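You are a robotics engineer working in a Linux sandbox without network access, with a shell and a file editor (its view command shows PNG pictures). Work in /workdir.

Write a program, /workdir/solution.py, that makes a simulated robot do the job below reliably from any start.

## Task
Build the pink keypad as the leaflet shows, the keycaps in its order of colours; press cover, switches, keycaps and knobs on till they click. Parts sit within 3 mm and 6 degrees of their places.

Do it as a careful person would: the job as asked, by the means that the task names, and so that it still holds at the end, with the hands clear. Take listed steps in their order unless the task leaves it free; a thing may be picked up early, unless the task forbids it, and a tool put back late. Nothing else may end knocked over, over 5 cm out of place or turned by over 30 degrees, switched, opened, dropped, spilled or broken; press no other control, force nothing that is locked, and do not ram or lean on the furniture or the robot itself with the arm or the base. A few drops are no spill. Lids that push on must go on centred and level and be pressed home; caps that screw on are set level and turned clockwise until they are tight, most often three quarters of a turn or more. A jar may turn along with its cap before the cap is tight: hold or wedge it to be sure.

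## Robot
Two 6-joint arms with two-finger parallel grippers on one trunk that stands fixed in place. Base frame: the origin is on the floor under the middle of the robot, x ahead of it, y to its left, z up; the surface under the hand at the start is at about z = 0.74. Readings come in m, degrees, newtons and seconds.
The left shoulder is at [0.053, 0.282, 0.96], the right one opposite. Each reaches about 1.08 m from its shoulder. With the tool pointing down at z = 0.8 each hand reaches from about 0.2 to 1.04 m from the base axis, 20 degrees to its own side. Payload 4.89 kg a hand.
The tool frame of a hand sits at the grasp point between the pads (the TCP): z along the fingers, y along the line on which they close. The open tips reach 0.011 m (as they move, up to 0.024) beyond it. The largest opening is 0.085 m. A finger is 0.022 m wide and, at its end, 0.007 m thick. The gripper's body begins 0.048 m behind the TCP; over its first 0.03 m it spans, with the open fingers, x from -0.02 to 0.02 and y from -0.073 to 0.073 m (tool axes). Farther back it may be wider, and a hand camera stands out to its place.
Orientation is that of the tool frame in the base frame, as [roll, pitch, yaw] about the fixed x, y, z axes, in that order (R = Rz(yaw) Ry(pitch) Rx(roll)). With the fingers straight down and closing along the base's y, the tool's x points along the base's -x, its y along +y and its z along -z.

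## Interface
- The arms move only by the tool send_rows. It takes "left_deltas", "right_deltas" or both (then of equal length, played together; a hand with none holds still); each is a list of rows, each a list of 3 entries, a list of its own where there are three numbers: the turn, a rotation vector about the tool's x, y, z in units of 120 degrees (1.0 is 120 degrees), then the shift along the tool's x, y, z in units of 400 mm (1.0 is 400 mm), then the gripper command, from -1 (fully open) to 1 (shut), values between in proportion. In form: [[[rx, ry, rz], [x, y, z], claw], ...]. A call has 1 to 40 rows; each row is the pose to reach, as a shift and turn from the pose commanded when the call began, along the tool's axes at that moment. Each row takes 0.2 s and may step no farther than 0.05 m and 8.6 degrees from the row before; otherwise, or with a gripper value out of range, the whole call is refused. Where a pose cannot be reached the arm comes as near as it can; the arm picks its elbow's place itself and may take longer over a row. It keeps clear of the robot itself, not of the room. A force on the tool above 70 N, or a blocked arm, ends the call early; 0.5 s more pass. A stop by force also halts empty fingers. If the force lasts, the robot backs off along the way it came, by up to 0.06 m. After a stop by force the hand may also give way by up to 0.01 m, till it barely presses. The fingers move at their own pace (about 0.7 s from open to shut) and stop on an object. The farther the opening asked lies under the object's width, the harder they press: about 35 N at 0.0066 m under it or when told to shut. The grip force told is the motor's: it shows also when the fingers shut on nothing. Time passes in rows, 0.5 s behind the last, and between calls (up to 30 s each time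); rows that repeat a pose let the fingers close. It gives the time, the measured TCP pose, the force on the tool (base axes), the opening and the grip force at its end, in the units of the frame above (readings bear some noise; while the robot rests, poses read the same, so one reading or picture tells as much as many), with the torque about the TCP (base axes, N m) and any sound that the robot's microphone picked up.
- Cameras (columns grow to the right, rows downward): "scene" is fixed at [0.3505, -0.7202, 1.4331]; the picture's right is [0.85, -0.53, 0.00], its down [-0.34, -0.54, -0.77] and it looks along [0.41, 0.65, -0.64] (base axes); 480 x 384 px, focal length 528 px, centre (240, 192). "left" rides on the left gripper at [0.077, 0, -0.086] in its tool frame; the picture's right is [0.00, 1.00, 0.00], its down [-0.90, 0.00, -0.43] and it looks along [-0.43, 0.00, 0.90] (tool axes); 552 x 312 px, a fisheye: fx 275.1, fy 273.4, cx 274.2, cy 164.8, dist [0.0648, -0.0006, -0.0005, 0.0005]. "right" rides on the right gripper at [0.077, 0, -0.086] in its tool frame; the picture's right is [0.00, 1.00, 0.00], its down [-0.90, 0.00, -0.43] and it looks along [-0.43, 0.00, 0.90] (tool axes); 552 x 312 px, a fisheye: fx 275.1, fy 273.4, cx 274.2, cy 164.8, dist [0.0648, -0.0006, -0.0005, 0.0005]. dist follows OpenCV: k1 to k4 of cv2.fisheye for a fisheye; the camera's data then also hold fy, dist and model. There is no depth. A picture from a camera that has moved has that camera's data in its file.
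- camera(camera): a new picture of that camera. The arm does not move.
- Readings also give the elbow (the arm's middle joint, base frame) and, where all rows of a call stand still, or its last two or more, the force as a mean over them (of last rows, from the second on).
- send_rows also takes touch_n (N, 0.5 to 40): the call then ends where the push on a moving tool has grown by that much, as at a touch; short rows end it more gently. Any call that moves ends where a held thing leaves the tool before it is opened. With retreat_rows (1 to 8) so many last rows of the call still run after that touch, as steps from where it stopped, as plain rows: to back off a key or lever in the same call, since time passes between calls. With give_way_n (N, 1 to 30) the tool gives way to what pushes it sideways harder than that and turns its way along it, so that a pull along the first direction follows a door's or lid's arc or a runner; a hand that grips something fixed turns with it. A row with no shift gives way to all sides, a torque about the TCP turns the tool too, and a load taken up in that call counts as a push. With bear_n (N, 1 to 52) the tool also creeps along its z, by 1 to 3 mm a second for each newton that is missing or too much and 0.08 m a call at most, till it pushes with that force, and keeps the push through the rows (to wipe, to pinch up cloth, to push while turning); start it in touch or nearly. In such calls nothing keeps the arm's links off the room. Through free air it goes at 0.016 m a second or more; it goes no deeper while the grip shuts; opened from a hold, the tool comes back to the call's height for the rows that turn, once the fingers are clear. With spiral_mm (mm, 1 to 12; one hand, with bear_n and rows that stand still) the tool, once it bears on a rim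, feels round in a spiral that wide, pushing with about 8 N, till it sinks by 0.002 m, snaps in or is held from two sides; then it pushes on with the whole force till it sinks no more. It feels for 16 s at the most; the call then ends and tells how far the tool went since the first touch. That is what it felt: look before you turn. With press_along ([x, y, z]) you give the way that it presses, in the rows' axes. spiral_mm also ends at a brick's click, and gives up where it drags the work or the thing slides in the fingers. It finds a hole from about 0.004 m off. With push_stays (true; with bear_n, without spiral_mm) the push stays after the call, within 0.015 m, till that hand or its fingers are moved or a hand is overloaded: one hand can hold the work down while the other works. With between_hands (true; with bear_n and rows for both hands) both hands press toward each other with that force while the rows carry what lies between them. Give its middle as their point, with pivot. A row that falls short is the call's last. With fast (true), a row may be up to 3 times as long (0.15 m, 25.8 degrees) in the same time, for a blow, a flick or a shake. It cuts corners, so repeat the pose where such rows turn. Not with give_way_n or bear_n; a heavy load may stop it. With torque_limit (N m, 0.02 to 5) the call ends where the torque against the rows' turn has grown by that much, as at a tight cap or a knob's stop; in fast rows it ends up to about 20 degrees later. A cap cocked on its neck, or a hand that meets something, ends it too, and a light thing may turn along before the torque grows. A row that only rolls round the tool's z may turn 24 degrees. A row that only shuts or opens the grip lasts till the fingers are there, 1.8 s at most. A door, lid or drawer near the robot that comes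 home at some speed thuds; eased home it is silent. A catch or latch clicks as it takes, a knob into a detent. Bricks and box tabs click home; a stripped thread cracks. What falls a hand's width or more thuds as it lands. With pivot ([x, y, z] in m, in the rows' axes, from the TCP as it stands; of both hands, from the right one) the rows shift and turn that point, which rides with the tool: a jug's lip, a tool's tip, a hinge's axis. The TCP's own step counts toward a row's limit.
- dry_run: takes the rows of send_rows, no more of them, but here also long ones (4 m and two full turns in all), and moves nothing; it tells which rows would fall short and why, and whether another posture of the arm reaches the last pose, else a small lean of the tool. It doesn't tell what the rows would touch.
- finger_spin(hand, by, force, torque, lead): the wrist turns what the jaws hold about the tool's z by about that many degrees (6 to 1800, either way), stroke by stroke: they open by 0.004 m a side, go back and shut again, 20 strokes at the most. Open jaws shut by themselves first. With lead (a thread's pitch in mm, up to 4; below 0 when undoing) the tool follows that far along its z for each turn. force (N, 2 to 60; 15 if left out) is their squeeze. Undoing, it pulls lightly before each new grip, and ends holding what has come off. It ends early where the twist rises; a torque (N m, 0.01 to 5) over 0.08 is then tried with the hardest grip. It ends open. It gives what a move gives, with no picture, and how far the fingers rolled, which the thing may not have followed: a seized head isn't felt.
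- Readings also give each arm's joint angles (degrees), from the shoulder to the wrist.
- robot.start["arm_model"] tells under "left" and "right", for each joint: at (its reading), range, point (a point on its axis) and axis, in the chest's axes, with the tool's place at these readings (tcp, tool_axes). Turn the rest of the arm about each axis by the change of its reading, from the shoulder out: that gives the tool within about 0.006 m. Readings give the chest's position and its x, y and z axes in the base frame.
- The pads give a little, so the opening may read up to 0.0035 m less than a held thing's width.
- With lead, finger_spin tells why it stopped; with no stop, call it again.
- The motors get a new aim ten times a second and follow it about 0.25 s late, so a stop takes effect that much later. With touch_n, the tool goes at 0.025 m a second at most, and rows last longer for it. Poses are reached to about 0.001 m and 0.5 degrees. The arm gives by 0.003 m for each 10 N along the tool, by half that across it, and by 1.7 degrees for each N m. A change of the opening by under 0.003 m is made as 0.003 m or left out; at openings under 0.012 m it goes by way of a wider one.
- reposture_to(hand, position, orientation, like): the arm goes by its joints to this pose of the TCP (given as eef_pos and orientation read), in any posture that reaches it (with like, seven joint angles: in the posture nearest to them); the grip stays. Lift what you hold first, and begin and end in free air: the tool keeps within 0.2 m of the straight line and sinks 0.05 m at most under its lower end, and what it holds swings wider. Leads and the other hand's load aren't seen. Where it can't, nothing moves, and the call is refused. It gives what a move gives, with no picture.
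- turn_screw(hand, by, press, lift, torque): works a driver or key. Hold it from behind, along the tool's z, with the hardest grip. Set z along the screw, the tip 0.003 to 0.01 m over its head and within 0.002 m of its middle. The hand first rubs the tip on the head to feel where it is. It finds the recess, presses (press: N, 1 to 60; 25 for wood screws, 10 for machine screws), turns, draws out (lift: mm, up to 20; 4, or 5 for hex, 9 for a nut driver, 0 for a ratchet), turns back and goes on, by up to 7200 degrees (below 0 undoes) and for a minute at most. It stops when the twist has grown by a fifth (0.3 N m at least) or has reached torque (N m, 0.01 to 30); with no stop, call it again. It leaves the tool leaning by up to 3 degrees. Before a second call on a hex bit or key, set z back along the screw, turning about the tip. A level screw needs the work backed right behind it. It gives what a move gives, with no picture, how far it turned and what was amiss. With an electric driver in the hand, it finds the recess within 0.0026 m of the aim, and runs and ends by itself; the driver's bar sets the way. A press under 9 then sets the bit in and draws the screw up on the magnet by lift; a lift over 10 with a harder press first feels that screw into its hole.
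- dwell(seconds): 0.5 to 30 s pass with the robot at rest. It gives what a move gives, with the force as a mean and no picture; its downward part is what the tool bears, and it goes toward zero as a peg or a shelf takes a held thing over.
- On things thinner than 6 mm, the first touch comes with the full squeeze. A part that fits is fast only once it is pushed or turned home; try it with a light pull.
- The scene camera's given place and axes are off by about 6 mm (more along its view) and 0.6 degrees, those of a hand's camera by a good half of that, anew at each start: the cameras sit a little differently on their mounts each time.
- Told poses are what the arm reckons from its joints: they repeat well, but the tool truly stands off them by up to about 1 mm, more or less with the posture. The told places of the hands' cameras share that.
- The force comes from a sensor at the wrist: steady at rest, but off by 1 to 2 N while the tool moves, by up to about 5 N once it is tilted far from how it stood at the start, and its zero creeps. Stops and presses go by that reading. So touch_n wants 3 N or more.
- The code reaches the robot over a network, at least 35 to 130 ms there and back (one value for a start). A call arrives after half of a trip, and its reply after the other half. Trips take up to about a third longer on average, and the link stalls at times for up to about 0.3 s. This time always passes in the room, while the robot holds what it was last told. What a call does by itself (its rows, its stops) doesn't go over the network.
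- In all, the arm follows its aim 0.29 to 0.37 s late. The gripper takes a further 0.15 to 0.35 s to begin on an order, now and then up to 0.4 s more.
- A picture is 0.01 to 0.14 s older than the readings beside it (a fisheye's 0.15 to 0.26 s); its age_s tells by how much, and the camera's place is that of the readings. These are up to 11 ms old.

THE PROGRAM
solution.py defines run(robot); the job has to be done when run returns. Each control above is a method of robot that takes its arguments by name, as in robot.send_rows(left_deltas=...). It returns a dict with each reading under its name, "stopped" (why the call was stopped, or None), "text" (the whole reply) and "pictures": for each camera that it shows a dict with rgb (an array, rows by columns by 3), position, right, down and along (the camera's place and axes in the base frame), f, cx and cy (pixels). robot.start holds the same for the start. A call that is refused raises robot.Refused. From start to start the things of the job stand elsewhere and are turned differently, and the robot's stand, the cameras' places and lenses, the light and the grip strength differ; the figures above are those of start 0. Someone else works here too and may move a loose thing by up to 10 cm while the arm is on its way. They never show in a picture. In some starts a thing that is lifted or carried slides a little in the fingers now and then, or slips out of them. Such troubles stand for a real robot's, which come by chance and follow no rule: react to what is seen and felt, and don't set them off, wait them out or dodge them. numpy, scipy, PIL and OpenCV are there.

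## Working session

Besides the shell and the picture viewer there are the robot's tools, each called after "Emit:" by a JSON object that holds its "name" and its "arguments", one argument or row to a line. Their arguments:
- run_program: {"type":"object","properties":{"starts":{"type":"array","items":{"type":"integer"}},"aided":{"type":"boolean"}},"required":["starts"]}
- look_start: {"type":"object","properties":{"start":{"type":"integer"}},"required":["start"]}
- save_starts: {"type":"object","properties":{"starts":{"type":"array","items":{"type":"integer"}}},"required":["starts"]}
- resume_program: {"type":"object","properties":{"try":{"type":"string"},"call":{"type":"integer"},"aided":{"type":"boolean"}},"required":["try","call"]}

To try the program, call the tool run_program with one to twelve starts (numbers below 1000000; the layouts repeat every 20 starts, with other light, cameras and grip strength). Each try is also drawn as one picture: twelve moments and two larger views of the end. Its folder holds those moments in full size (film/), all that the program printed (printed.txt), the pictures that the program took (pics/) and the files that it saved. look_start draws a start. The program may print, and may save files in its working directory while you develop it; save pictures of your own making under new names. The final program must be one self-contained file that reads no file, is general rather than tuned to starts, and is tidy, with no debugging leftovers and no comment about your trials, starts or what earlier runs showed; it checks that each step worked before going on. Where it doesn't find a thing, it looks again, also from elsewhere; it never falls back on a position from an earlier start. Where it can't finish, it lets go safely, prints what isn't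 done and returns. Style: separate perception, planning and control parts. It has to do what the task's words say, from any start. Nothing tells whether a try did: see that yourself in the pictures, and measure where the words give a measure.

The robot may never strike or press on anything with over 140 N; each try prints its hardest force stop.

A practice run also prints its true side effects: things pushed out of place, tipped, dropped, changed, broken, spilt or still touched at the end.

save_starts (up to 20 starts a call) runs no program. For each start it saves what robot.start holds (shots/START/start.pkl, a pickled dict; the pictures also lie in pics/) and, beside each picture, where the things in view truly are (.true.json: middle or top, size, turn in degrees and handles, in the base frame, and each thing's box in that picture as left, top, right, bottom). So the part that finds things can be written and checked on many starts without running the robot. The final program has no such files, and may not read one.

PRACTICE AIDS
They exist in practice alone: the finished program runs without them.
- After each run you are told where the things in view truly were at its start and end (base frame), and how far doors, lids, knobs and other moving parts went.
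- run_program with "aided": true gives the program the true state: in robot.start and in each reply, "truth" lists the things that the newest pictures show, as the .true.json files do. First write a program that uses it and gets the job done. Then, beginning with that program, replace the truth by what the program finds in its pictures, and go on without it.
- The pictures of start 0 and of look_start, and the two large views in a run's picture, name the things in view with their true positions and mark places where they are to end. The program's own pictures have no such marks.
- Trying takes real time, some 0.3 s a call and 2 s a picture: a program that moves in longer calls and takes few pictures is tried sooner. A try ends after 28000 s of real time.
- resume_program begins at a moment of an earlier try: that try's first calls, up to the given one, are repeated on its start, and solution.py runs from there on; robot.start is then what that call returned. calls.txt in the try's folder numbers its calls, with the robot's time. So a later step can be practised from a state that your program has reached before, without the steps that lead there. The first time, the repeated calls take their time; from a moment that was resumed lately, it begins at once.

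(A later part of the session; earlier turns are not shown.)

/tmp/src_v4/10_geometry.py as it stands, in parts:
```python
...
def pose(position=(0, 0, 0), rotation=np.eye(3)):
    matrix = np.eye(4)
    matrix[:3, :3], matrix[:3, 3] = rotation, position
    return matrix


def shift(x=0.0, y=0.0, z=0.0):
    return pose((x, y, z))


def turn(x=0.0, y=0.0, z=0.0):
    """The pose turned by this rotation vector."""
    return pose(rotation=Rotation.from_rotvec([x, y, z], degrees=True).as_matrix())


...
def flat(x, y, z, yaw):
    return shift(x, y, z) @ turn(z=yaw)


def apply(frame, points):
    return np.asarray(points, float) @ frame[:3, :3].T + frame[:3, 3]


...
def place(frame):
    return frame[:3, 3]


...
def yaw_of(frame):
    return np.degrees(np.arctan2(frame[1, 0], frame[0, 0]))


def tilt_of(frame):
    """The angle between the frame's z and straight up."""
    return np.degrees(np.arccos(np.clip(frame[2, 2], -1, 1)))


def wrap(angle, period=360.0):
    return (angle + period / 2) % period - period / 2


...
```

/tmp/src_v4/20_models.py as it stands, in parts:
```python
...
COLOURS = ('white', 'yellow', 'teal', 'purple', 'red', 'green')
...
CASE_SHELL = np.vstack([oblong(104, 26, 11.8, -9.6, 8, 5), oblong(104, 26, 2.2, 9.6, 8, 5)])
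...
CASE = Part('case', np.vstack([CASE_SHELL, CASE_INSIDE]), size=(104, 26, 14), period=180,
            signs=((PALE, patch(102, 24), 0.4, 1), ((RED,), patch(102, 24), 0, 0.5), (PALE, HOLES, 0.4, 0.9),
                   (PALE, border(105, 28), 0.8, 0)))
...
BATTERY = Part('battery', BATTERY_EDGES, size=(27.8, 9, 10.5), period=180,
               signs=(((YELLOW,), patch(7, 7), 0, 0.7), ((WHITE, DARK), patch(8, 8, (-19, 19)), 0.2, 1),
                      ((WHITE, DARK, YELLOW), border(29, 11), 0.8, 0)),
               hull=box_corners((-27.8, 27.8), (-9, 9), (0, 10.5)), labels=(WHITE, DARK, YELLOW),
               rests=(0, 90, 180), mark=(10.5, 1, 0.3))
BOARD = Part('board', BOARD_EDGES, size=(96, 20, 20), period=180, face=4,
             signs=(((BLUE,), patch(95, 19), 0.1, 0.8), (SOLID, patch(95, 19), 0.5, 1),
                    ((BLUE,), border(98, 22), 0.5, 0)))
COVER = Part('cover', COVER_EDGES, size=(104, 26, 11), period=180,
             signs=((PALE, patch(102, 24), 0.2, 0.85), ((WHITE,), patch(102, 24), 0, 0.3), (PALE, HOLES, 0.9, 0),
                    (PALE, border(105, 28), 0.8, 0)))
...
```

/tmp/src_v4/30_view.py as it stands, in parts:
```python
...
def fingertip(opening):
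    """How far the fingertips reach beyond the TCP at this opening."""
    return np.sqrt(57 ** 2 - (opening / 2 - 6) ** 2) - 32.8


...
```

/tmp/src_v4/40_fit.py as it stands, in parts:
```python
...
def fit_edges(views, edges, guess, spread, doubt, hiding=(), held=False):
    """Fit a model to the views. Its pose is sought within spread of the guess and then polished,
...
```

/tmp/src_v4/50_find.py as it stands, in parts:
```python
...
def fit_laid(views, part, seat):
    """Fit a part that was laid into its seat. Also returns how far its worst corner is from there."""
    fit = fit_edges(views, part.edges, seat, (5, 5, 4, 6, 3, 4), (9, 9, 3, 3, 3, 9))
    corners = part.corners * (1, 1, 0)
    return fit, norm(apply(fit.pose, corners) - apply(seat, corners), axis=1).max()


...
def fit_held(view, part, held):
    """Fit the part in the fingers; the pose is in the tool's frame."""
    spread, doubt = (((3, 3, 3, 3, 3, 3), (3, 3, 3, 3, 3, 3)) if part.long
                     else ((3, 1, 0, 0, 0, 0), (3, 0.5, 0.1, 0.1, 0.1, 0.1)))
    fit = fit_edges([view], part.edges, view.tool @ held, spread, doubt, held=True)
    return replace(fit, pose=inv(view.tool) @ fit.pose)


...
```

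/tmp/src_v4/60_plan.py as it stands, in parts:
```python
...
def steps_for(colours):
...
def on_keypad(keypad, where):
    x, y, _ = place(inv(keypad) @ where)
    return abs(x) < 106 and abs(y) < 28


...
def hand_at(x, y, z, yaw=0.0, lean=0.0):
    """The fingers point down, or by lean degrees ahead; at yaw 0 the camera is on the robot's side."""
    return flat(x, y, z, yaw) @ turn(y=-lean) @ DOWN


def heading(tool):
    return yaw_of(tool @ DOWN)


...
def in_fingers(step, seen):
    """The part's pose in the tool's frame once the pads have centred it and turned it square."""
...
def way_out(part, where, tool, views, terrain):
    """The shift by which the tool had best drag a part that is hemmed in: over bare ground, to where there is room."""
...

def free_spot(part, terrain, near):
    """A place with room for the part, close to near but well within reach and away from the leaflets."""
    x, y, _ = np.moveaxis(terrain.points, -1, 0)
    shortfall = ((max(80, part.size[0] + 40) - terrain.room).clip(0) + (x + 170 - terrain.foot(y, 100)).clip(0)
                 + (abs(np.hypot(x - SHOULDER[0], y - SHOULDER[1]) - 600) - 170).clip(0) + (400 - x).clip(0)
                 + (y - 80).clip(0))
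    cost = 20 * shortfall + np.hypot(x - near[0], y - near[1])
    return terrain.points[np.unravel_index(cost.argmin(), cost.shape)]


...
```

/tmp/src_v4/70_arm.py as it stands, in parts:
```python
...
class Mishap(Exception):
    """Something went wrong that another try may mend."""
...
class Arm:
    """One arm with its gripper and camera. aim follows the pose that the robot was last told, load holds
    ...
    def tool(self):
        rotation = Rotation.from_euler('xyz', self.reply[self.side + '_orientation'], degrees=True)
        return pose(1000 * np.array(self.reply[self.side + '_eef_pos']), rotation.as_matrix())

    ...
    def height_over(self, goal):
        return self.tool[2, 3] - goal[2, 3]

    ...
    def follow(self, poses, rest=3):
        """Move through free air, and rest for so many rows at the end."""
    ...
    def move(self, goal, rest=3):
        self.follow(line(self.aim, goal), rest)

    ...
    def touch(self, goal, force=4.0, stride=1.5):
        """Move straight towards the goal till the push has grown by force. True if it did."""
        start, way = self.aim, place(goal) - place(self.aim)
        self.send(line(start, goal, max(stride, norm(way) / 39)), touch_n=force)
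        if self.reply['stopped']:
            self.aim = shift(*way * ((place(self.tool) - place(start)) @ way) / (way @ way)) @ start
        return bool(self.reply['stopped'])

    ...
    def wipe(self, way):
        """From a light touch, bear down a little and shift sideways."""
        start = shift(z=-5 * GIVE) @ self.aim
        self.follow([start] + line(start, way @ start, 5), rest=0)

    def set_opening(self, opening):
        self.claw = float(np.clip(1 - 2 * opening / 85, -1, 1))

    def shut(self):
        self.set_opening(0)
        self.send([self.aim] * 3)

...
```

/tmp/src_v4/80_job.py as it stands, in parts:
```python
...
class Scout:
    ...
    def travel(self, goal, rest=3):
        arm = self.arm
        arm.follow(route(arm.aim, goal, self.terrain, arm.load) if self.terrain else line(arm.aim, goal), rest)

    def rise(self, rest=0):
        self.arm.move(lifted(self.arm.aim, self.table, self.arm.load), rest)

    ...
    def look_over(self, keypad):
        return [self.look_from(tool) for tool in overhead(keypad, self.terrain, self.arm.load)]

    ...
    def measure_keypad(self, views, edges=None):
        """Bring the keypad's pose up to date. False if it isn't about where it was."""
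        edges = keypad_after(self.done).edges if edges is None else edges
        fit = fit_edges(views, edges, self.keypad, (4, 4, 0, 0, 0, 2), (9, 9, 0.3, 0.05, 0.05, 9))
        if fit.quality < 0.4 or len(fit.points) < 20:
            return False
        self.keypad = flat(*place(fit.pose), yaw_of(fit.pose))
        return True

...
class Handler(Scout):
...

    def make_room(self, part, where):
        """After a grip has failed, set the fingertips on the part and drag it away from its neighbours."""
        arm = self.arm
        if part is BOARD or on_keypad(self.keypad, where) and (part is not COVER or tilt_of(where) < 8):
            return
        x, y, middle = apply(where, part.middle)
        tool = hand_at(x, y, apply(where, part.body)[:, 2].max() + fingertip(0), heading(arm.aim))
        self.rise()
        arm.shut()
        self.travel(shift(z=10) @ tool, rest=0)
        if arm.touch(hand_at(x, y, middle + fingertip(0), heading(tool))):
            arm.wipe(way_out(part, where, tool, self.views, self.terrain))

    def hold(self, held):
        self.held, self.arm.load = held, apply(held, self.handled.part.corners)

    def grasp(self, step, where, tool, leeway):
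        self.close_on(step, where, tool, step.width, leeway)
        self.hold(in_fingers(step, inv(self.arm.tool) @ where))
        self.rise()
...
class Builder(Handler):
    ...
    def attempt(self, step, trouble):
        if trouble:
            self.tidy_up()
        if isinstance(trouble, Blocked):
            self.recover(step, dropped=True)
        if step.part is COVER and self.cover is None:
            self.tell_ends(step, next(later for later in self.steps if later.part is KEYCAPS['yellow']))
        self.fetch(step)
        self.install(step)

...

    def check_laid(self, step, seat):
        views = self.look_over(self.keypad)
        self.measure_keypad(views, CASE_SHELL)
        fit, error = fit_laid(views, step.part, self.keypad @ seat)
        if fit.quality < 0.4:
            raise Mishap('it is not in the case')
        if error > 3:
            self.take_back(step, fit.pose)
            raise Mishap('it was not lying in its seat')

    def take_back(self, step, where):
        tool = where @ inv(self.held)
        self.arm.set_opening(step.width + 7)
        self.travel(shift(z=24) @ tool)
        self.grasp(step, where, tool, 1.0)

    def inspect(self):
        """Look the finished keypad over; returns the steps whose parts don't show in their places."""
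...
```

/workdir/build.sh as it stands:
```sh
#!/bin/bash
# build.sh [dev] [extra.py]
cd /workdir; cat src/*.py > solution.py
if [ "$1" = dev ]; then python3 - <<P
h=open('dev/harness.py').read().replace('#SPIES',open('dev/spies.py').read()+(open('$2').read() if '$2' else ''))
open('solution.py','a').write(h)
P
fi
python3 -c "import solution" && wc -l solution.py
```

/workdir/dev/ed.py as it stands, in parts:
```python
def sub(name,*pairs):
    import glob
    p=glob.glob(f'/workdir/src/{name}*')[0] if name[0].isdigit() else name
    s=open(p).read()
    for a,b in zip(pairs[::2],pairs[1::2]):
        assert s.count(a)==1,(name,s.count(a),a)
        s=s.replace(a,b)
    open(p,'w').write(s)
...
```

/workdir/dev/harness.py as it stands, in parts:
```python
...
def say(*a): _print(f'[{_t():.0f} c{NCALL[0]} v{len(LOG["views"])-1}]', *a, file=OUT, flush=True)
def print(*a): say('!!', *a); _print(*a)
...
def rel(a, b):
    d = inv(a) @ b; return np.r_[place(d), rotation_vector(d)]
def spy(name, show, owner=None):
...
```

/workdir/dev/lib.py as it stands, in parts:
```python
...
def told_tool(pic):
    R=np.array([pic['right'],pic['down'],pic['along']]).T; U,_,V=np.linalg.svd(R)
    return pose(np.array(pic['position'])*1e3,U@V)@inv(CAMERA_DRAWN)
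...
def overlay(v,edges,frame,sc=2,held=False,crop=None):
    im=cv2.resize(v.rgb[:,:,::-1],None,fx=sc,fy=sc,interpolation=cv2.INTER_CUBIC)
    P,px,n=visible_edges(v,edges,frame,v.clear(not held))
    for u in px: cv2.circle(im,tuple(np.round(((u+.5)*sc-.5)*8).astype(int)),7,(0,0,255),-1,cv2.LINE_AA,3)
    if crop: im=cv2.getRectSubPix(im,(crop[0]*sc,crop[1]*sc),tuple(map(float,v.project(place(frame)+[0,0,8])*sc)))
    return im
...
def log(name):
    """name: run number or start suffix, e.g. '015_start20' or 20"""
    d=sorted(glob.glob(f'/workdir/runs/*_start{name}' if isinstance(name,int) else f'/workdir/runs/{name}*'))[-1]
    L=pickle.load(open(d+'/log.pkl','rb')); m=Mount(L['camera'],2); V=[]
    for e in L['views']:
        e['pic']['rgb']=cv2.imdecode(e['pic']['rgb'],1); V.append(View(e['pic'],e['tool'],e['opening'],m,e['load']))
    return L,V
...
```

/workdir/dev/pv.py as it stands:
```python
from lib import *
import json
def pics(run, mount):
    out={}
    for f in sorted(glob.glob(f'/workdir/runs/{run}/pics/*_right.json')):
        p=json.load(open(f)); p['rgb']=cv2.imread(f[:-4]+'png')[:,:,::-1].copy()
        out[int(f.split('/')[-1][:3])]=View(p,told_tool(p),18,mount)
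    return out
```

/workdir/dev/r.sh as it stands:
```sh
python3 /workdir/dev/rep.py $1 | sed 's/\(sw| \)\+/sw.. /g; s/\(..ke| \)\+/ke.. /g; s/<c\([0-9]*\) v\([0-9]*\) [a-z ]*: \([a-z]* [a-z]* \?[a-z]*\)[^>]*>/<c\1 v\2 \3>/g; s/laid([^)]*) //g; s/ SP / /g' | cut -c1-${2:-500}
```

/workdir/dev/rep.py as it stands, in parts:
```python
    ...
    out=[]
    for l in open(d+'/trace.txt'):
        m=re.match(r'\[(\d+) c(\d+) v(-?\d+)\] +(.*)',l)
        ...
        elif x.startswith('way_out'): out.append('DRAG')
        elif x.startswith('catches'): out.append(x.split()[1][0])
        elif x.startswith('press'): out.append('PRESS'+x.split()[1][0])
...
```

```bash
cd /workdir && cat > dev/t1.py <<'E'
from pv import *
L,V=log('035_start102'); P=pics('034_start102',V[0].mount)
K=L['views'][26]['keypad']
for k in (69,114,157):
    v=P[k]; v.load=apply(L['views'][25]['held'],BATTERY.corners)
    for dx in (-8,-4,-2,-1,0,1,2,4):
        f=fit_edges([v],CASE.edges,K@shift(dx),(4,4,0,0,0,2),(9,9,.3,.05,.05,9))
        print((dx,round(f.quality,2),len(f.points),float(rel(K,f.pose)[0].round(1))),end=' ')
    print()
ims=[overlay(P[69],CASE.edges,K,sc=1.3),overlay(P[74],CASE.edges,K,sc=1.3)]
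L,V=log('035_start108'); P=pics('034_start108',V[0].mount)
K=L['views'][30]['keypad']; print(place(K),yaw_of(K))
for k,v in P.items():
    if 50<k<420 and v.tool[2,3]<800: print(k,place(inv(K)@v.tool).round(1),round(heading(v.tool)-yaw_of(K),1))
cv2.imwrite('/workdir/viz/a.png',np.hstack(ims))
E
rm -f viz/a.png; cd dev && python3 t1.py
```

```text
(-8, np.float64(0.97), 60, -7.2) (-4, np.float64(1.0), 58, -4.1) (-2, np.float64(1.0), 59, -2.1) (-1, np.float64(1.0), 59, -1.1) (0, np.float64(1.0), 58, -0.1) (1, np.float64(1.0), 58, 0.9) (2, np.float64(1.0), 59, 1.9) (4, np.float64(1.0), 59, 3.9) 
(-8, np.float64(1.0), 59, -8.1) (-4, np.float64(0.98), 57, -4.1) (-2, np.float64(1.0), 58, -2.1) (-1, np.float64(1.0), 56, -1.1) (0, np.float64(1.0), 59, -0.1) (1, np.float64(0.98), 58, 0.9) (2, np.float64(0.98), 60, 0.7) (4, np.float64(0.92), 61, 3.3) 
(-8, np.float64(1.0), 51, -8.0) (-4, np.float64(1.0), 52, -4.0) (-2, np.float64(1.0), 50, -2.0) (-1, np.float64(1.0), 50, -1.0) (0, np.float64(1.0), 52, -0.0) (1, np.float64(1.0), 52, 1.0) (2, np.float64(1.0), 54, 0.8) (4, np.float64(0.93), 56, 3.6) 
[644.22 -10.78 740.  ] 88.80900631765499
67 [-150.7  -53.2   52. ] -95.6
78 [-0.9  0.5 45.8] 0.1
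112 [173.9  57.3  49.6] 12.6
122 [82.4 -0.4 53.8] -89.6
182 [126.4 174.8  50.7] -147.8
192 [82.  -0.2 53.5] -89.3
255 [-17.9 243.   51. ] -88.5
264 [81.6  0.3 53.3] -89.5
319 [ 41.5 318.7  50.4] -148.1
328 [-85.3   0.4  53.7] -89.5
394 [-328.3  140.3   50. ] 31.8
403 [-85.2   1.3  53.1] 90.2
```

View /workdir/viz/a.png

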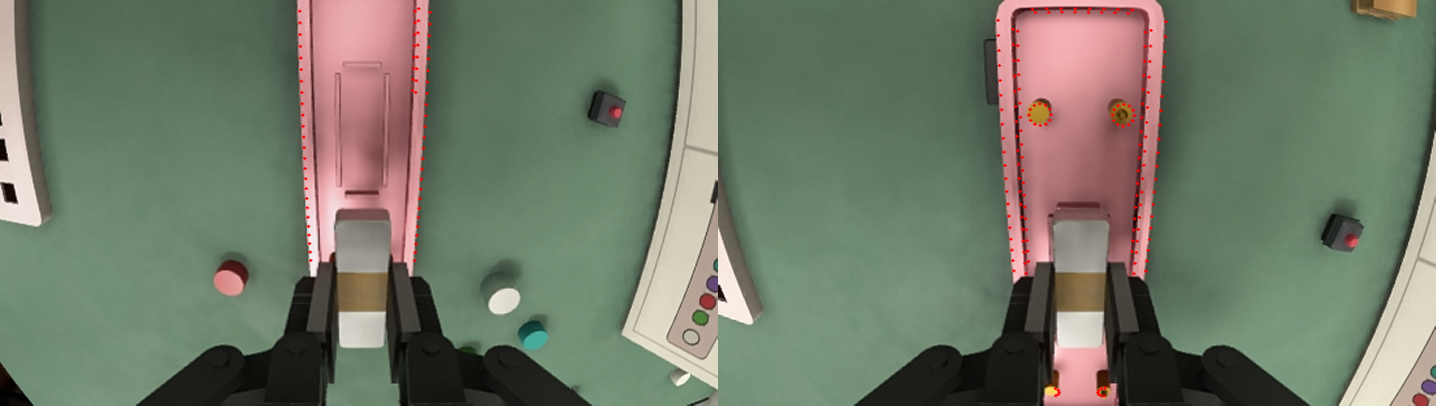

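```bash
cd /workdir && cat > dev/t1.py <<'E'
from pv import *
L,V=log('035_start108'); P=pics('034_start108',V[0].mount)
K=L['views'][30]['keypad']; ks=list(P); ims=[]
for h in (122,192,264,328,403):
    i=ks.index(h); vs=[P[k] for k in ks[i+1:i+5]]
    for v in vs: v.opening=19
    f=fit_edges(vs,CASE_SHELL,K,(4,4,0,0,0,2),(9,9,.3,.05,.05,9)); K2=flat(*place(f.pose),yaw_of(f.pose))
    g,e=fit_laid(vs,BOARD,K2@shift(z=16.2))
    print(h,ks[i+1:i+5],round(f.quality,2),rel(K,K2).round(1),'board',round(g.quality,2),round(e,1),rel(K2@shift(z=16.2),g.pose).round(1))
    if h in (122,192,328): ims.append(np.hstack([P[h].rgb[:,:,::-1],vs[1].rgb[:,:,::-1],vs[2].rgb[:,:,::-1]]))
cv2.imwrite('/workdir/viz/a.png',np.vstack(ims))
E
rm -f viz/a.png; cd dev && python3 t1.py
```

```text
122 [129, 131, 134, 136] 0.78 [-0.9  0.6  0.1  0.   0.  -0. ] board 0.67 6.2 [-0.2 -0.9  2.2  3.3  1.5  0.7]
192 [202, 204, 206, 208] 0.78 [-1.5  0.7  0.1  0.   0.   0.1] board 0.65 5.9 [-0.  -1.1  2.1  1.8  1.5  1. ]
264 [274, 276, 278, 280] 0.77 [-1.9  0.7  0.   0.   0.   0. ] board 0.66 5.8 [-0.1 -1.2  2.1  1.7  1.5  0.8]
328 [338, 340, 342, 344] 0.79 [-2.5  0.8  0.2  0.   0.   0.1] board 0.66 5.8 [-0.1  0.8  2.3 -1.7 -1.6  0.3]
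403 [413, 415, 417, 419] 0.75 [-2.9  1.7  0.1  0.   0.   0.3] board 0.58 1.3 [-0.3  0.3  0.3 -2.   0.1 -0.1]
```

View /workdir/viz/a.png

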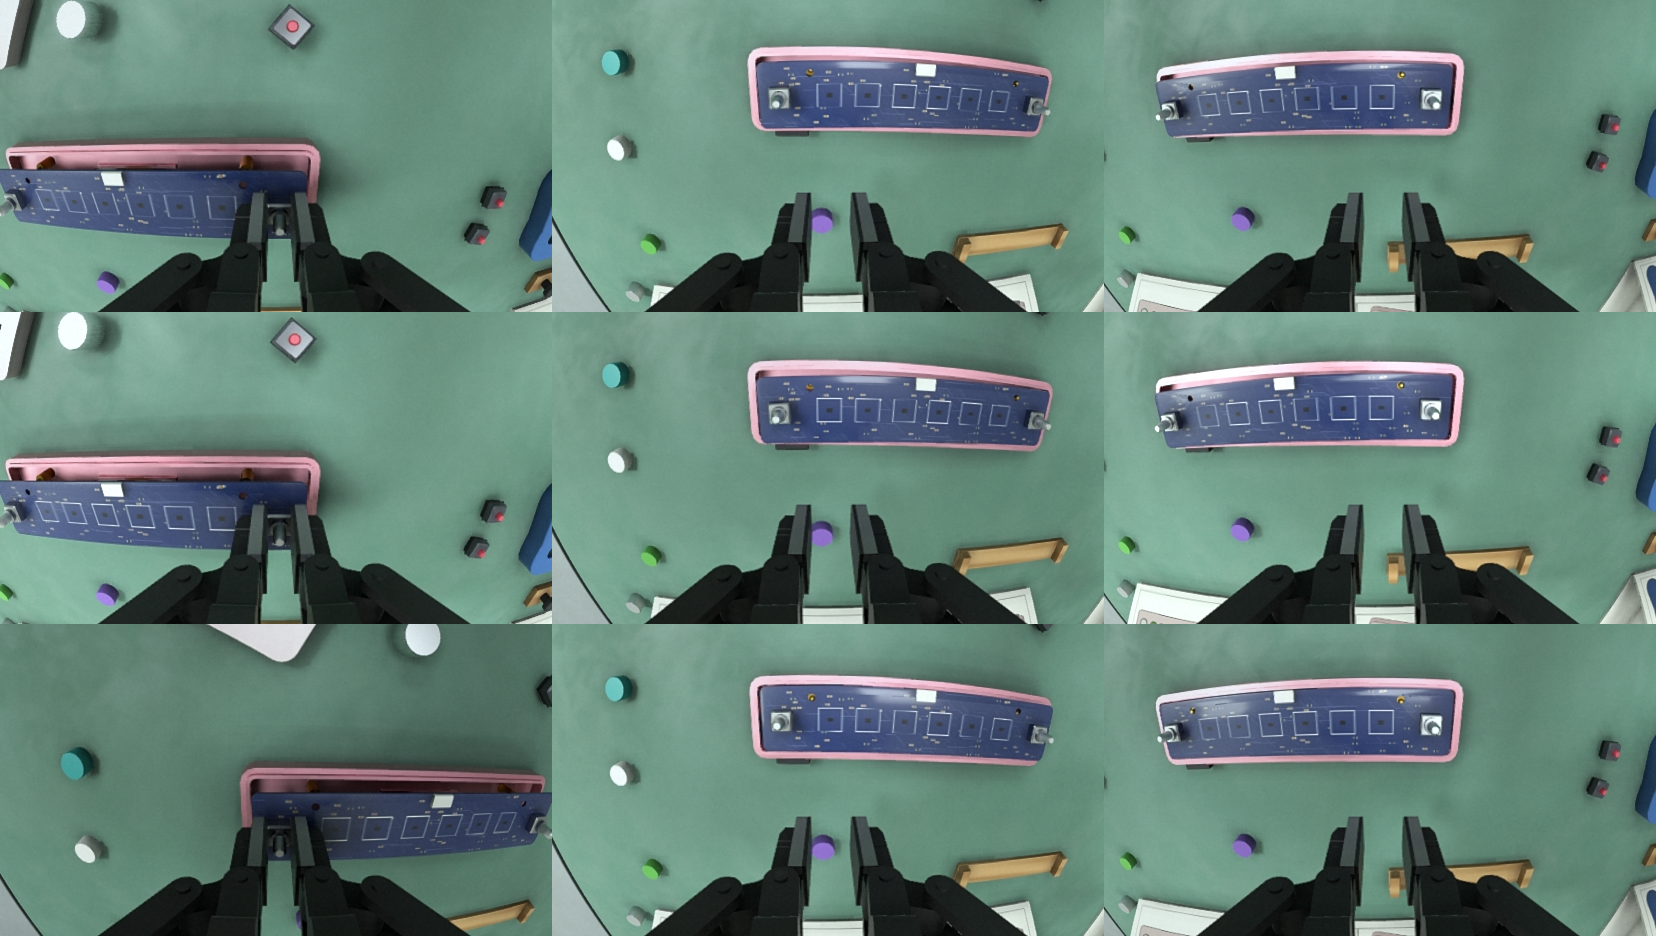

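```bash
cd /workdir && cat > dev/t1.py <<'E'
from pv import *
L,V=log('035_start108'); P=pics('034_start108',V[0].mount)
i=[j for j,e in enumerate(L['views']) if e['done']==1 and 'line_up' in e['tag']]; H=L['views'][i[-1]]['held']; print(H.round(2))
print('told vs eef',rel(L['views'][i[-1]]['tool'],told_tool(L['views'][i[-1]]['pic'])).round(2))
ks=list(P)
for h in (122,192,264,328,403):
  for k in (ks[ks.index(h)-1],h):
    v=P[k]; v.opening=12
    f=max((fit_held(v,BOARD,H@a@turn(z=0)) if a is I else fit_held(v,BOARD,a@H) for I in [np.eye(4)] for a in (I,turn(z=180),shift(y=-2*H[1,3]),turn(z=180)@shift(y=-2*H[1,3]))),key=lambda f:f.quality)
    G=in_fingers(steps_for(COLOURS)[1],f.pose); G[2,3]=H[2,3]; G[0,3]=H[0,3]
    print(k,round(f.quality,2),len(f.points),rel(G,f.pose).round(2))
import re
for d in sorted(glob.glob('/workdir/runs/029*'))+sorted(glob.glob('/workdir/runs/035*'))+sorted(glob.glob('/workdir/runs/031*')):
    L,V=log(d.split('/')[-1]); i=[j for j,e in enumerate(L['views']) if e['done']==1 and 'line_up' in e['tag']][:2]
    fs=[fit_held(V[j],BOARD,L['views'][j]['held']) for j in i]; H=L['views'][i[0]]['held']
    laid=[l for l in open(d+'/trace.txt') if 'fit_laid' in l][1]
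    print(d[-6:],H[1,3].round(),[(round(f.quality,2),rel(H,f.pose)[[1,2,3,4,5]].round(1).tolist()) for f in fs][1:],laid.split('fit_laid')[1].strip())
E
cd dev && python3 t1.py | sed 's/np.float64//g'
```

```text
[[-0.   -1.    0.   -0.04]
 [-1.    0.    0.   83.  ]
 [-0.   -0.   -1.   26.08]
 [ 0.    0.    0.    1.  ]]
told vs eef [-0.77  0.79  0.22 -0.1   0.01  0.02]
118 0.8 71 [-0.01 -0.25  0.32  0.37  0.07 -0.  ]
122 0.88 79 [ 0.4  -0.08  0.67  0.71 -0.09  0.15]
187 0.85 76 [-0.01  0.06  0.25 -0.19  0.2   0.19]
192 0.87 77 [-0.   -0.01  0.22 -0.31  0.09  0.26]
260 0.84 76 [-0.04 -0.56 -0.98 -0.21  0.11  0.07]
264 0.86 78 [ 0.05 -0.64 -1.01 -0.03  0.09  0.13]
324 0.83 77 [ 0.17  0.2  -0.65  0.17 -0.08 -0.14]
328 0.88 81 [ 0.05  0.49 -0.56  0.07 -0.02 -0.07]
399 0.83 71 [ 0.09  0.24  0.18 -0.57 -0.31  0.02]
403 0.82 69 [-0.79 -0.54  1.37 -0.76  0.18  0.35]
tart50 -83.0 [((0.87), [0.1, 0.4, -0.3, -0.2, -0.0])] q 0.60 err 1.1 [ 0.46 -0.53 -0.34  0.87  0.13 -0.01]
tart51 -83.0 [((0.82), [-0.2, 0.2, -0.4, 0.1, 0.2])] q 0.63 err 0.8 [-0.45 -0.32  0.04  1.04  0.04 -0.14]
tart52 -83.0 [((0.87), [-0.9, 0.2, 0.1, 0.3, 0.0])] q 0.65 err 1.7 [-0.1  -0.48 -0.4   1.43  0.33 -0.18]
tart53 83.0 [((0.77), [0.0, -0.1, -0.4, -0.1, -0.1])] q 0.70 err 1.3 [ 0.39  0.08 -0.24 -0.52 -0.36  0.46]
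tart54 83.0 [((0.87), [0.1, 0.2, 0.3, 0.4, 0.1])] q 0.64 err 0.9 [-0.29 -0.06  0.12  0.04  0.18  0.36]
tart55 -83.0 [((0.92), [-0.4, 0.1, 0.4, 0.3, -0.2])] q 0.69 err 1.4 [ 0.41 -0.18 -0.64  1.4   0.06 -0.19]
tart56 83.0 [((0.96), [0.1, -0.4, 0.6, -0.1, 0.1])] q 0.61 err 0.7 [ 0.06 -0.17 -0.11  1.38  0.04  0.12]
tart57 -83.0 [((0.8), [0.3, 0.3, -0.1, -0.2, 0.1])] q 0.64 err 1.9 [ 0.9  -0.11  0.84  0.92 -0.29  0.06]
tart58 -83.0 [((0.83), [0.2, 0.9, -0.1, 0.0, 0.2])] q 0.63 err 0.8 [ 0.11  0.19 -0.58  0.01 -0.12 -0.  ]
tart59 -83.0 [((0.85), [-0.0, 0.8, -0.4, 0.2, 0.2])] q 0.63 err 1.0 [-0.68  0.24 -0.04 -0.74 -0.2  -0.14]
art102 -83.0 [((0.84), [0.0, 0.7, -0.8, 0.4, 0.3])] q 0.58 err 0.9 [ 0.05  0.15  0.43  0.32  0.19 -0.08]
art108 83.0 [((0.78), [-1.8, -3.7, -0.7, -3.0, 0.0])] q 0.59 err 0.7 [-0.02  0.08 -0.01 -1.68  0.   -0.15]
tart66 83.0 [((0.79), [0.6, -0.1, -0.8, 0.3, -0.3])] q 0.63 err 3.8 [-0.42  0.77  1.38 -0.49  1.19 -0.29]
tart67 83.0 [((0.75), [-1.1, 1.0, -0.4, -0.4, -0.3])] q 0.56 err 2.9 [-0.29 -0.03  1.03  0.33 -1.02 -0.29]
tart68 83.0 [((0.79), [-1.4, -7.0, -1.0, -1.5, -0.5])] q 0.73 err 0.6 [-0.19 -0.28 -0.04  0.17  0.12  0.12]
tart69 -83.0 [((0.82), [-0.5, 0.8, -1.1, 0.7, 0.3])] q 0.62 err 0.7 [ 0.13 -0.36 -0.08  0.06  0.02 -0.19]
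tart70 -83.0 [((0.91), [-0.3, -0.0, 0.3, 0.1, -0.1])] q 0.64 err 1.0 [ 0.11 -0.24 -0.18  0.86  0.22 -0.2 ]
tart71 -83.0 [((0.81), [-0.8, 3.8, -0.8, -2.7, 0.9])] q 0.64 err 1.7 [-0.15 -0.29 -0.56  2.54 -0.1   0.04]
```

```bash
cd /workdir && cat dev/ed.py && cat > /tmp/e.py <<'E'
import sys; sys.path.insert(0,'/workdir/dev')
import re
def sub(f,a,b):
    p='/workdir/src/'+f; s=open(p).read(); assert s.count(a)==1,(f,a,s.count(a)); open(p,'w').write(s.replace(a,b))
J='80_job.py'
sub(J,'''self.keypad, (4, 4, 0, 0, 0, 2), (9, 9, 0.3, 0.05, 0.05, 9))''','''self.keypad, (7, 4, 0, 0, 0, 2), (9, 9, 0.3, 0.05, 0.05, 9))''')
sub(J,'''if step.part is COVER
                     else [lookout''','''if step.part in (BATTERY, COVER)
                     else [lookout''')
s=open('/workdir/src/'+J).read()
a=s.index('    def make_room'); b=s.index('    def hold(')
s=s[:a]+'''    def make_room(self, part, where):
        """After a grip has failed, drag the part away from its neighbours, or off the keypad."""
        middle, top = apply(where, part.middle), apply(where, part.body)[:, 2].max()
        tool = hand_at(*middle[:2], top + fingertip(0), heading(self.arm.aim))
        if part.size[0] < 20 and on_keypad(self.keypad, pose(middle)):
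            self.drag(*way_off(self.keypad, tool), top - middle[2])
        elif part is not BOARD and (not on_keypad(self.keypad, where) or part is COVER and tilt_of(where) > 8):
            self.drag(tool, way_out(part, where, tool, self.views, self.terrain), top - middle[2])

    def drag(self, tool, way, depth):
        """Feel with shut fingertips for a thing at this pose, or at most so far below, and slide it along."""
        arm = self.arm
        self.rise()
        arm.shut()
        self.travel(shift(z=10) @ tool, rest=0)
        if arm.touch(shift(z=-depth) @ tool) and arm.height_over(tool) < 4:
            arm.wipe(way)

'''+s[b:]
a=s.index('    def check_laid'); b=s.index('    def take_back')
s=s[:a]+'''    def check_laid(self, step, seat):
        """Look whether a part lies flat in its seat. An end that has just missed is nudged home."""
        for nudges_left in (2, 1, 0):
            views = self.look_over(self.keypad)
            self.measure_keypad(views, CASE_SHELL)
            fit, error = fit_laid(views, step.part, self.keypad @ seat)
            if fit.quality < 0.4:
                raise Mishap('it is not in the case')
            if error < 3:
                return
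            if error > 10 or not nudges_left:
                break
            self.drag(*way_home(step.part, fit.pose, self.keypad @ seat, self.arm.aim), 6)
        self.take_back(step, fit.pose)
        raise Mishap('it was not lying in its seat')

'''+s[b:]
open('/workdir/src/'+J,'w').write(s)
sub('60_plan.py','''def free_spot(''','''def way_off(keypad, tool):
    """For a part on the keypad under this pose: the pose to touch it from, and the shift over the nearer side."""
    side = np.copysign(1, place(inv(keypad) @ tool)[1])
    outward = keypad[:3, 1] * side
    yaw = heading(tool) + wrap(yaw_of(keypad) - heading(tool), 180)
    return hand_at(*place(tool) + 3 * outward, yaw), shift(*outward * (44 - abs(place(inv(keypad) @ tool)[1])))


def way_home(part, where, seat, near):
    """For a part that has just missed its seat: the pose to touch its raised end from, and the shift past its place."""
    ends = [(x * part.size[0], 0, 1.5 if part is BOARD else part.size[2]) for x in (-0.6, 0.6)]
    end = max(ends, key=lambda end: apply(where, end)[2])
    miss = (apply(seat, end) - apply(where, end))[:2]
    return hand_at(*apply(where, end) + (0, 0, fingertip(0)), heading(near)), shift(*miss * (1 + 2 / norm(miss)))


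def free_spot(''')
E
python3 /tmp/e.py && grep -n "def wipe" -A5 src/70_arm.py; cat dev/x3.py dev/x5.py
```

```text
def sub(name,*pairs):
    import glob
    p=glob.glob(f'/workdir/src/{name}*')[0] if name[0].isdigit() else name
    s=open(p).read()
    for a,b in zip(pairs[::2],pairs[1::2]):
        assert s.count(a)==1,(name,s.count(a),a)
        s=s.replace(a,b)
    open(p,'w').write(s)
def between(name,a,b,new):
    import glob
    p=glob.glob(f'/workdir/src/{name}*')[0]; s=open(p).read()
    i=s.index(a); j=s.index(b,i) if b else len(s)
    open(p,'w').write(s[:i]+new+s[j:])
113:    def wipe(self, way):
114-        """From a light touch, bear down a little and shift sideways."""
115-        start = shift(z=-5 * GIVE) @ self.aim
116-        self.follow([start] + line(start, way @ start, 5), rest=0)
117-
118-    def set_opening(self, opening):
SEED = 1; CHANCE = dict(battery=.25, board=.2, cover=.15, switch=.2, keycap=.2, knob=.4)
RNG = [None]; PLAN = {}
_travel = Builder.travel
def _travel2(self, goal, rest=3):
    arm = self.arm
    if RNG[0] is None:
        RNG[0] = np.random.default_rng(int(abs(arm.robot.start['pictures']['right']['rgb'].astype(int).sum())) + SEED)
    rng = RNG[0]; caller = sys._getframe(2).f_code.co_name if sys._getframe(1).f_code.co_name == 'look_from' else sys._getframe(1).f_code.co_name
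    if caller == '<listcomp>': caller = sys._getframe(3).f_code.co_name
    if arm.load is not None and caller in ('line_up', 'catches') and not PLAN.get((len(self.done), self.handled.part.name)):
        kind = self.handled.part.name.split()[-1]
        if rng.random() < CHANCE[kind]:
            PLAN[len(self.done), self.handled.part.name] = True
            poses = route(arm.aim, goal, self.terrain, arm.load)
            k = len(poses) if rng.random() < .4 else rng.integers(1, len(poses) + 1)
            if k > 2: arm.follow(poses[:k - 2], 0)
            load, arm.load = arm.load, None
            arm.set_opening(arm.opening + 25); arm.follow((poses[max(0, k - 2):] + [poses[-1]] * 5)[:5], 0)
            arm.parted = arm.tool; say('!! INJECT', kind)
            raise Mishap('injected')
    _travel(self, goal, rest)
Builder.travel = _travel2
SEED = 5; CHANCE = dict(battery=.4, board=.35, cover=.35, switch=.25, keycap=.2, knob=.5)
RNG = [None]; PLAN = {}
_settle = Arm.settle
def _settle2(arm, goal):
    self = B[0]
    if RNG[0] is None:
        RNG[0] = np.random.default_rng(int(abs(arm.robot.start['pictures']['right']['rgb'].astype(int).sum())) + SEED)
    rng = RNG[0]; key = (len(self.done), self.handled.part.name)
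    kind = self.handled.part.name.split()[-1]
    if not PLAN.get(key) and rng.random() < CHANCE[kind]:
        PLAN[key] = True
        if rng.random() < .5: _settle(arm, goal)
        load, arm.load = arm.load, None
        arm.set_opening(arm.opening + 8); arm.follow([arm.aim] * 4, 0)
        arm.parted = arm.tool; say('!! INJECT', kind)
        raise Mishap('injected')
    _settle(arm, goal)
Arm.settle = _settle2
```

```bash
cd /workdir && cat > dev/x6.py <<'E'
RNG = [None]; PLAN = {}
def rng_():
    if RNG[0] is None: RNG[0] = np.random.default_rng(int(abs(B[0].arm.robot.start['pictures']['right']['rgb'].astype(int).sum())) + 3)
    return RNG[0]
_grasp = Builder.grasp
def _grasp2(self, step, where, tool, leeway):
    _grasp(self, step, where, tool, leeway)
    if step.part is BOARD and not PLAN.get('b'):
        PLAN['b'] = True; self.hold(turn(z=rng_().choice([-1, 1]) * rng_().uniform(.5, 1.2)) @ self.held); say('!! INJECT', 'yaw')
Builder.grasp = _grasp2
_settle = Arm.settle
def _settle2(arm, goal):
    self = B[0]; rng = rng_(); key = (len(self.done), self.handled.part.name); kind = self.handled.part.name.split()[-1]
    if len(self.done) > 3 and not PLAN.get(key) and rng.random() < .2:
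        PLAN[key] = True; PLAN['miss'] = True
        way = self.keypad[:3, :3] @ (rng.uniform(-15, 15), rng.choice([-1, 1]) * rng.uniform(10, 19), 0)
        arm.move(shift(*way) @ shift(z=3) @ goal)
        arm.load = None
        arm.set_opening(arm.opening + 8); arm.follow([arm.aim] * 4, 0)
        arm.parted = arm.tool; say('!! INJECT', kind)
        raise Mishap('injected')
    _settle(arm, goal)
Arm.settle = _settle2
_close = Builder.close_on
def _close2(self, step, where, tool, width, leeway, short=2):
    if PLAN.get('miss') and on_keypad(self.keypad, where):
        PLAN['miss'] = False; tool = shift(z=20) @ tool; say('!! INJECT', 'miss')
    _close(self, step, where, tool, width, leeway, short)
Builder.close_on = _close2
E
cat >> dev/spies.py <<'E'
spy('way_off', lambda r, k, t: f'{place(inv(k) @ r[0]).round()} by {place(r[1]).round()}')
spy('way_home', lambda r, p, w, s, n: f'{place(inv(s) @ r[0]).round()} by {place(r[1]).round(1)}')
E
sed -i "s/        elif x.startswith('catches')/        elif x.startswith('way_off'): out.append('OFF')\n        elif x.startswith('way_home'): out.append('NUDGE')\n&/" dev/rep.py; ./build.sh dev dev/x6.py
```

```text
2019 solution.py
```

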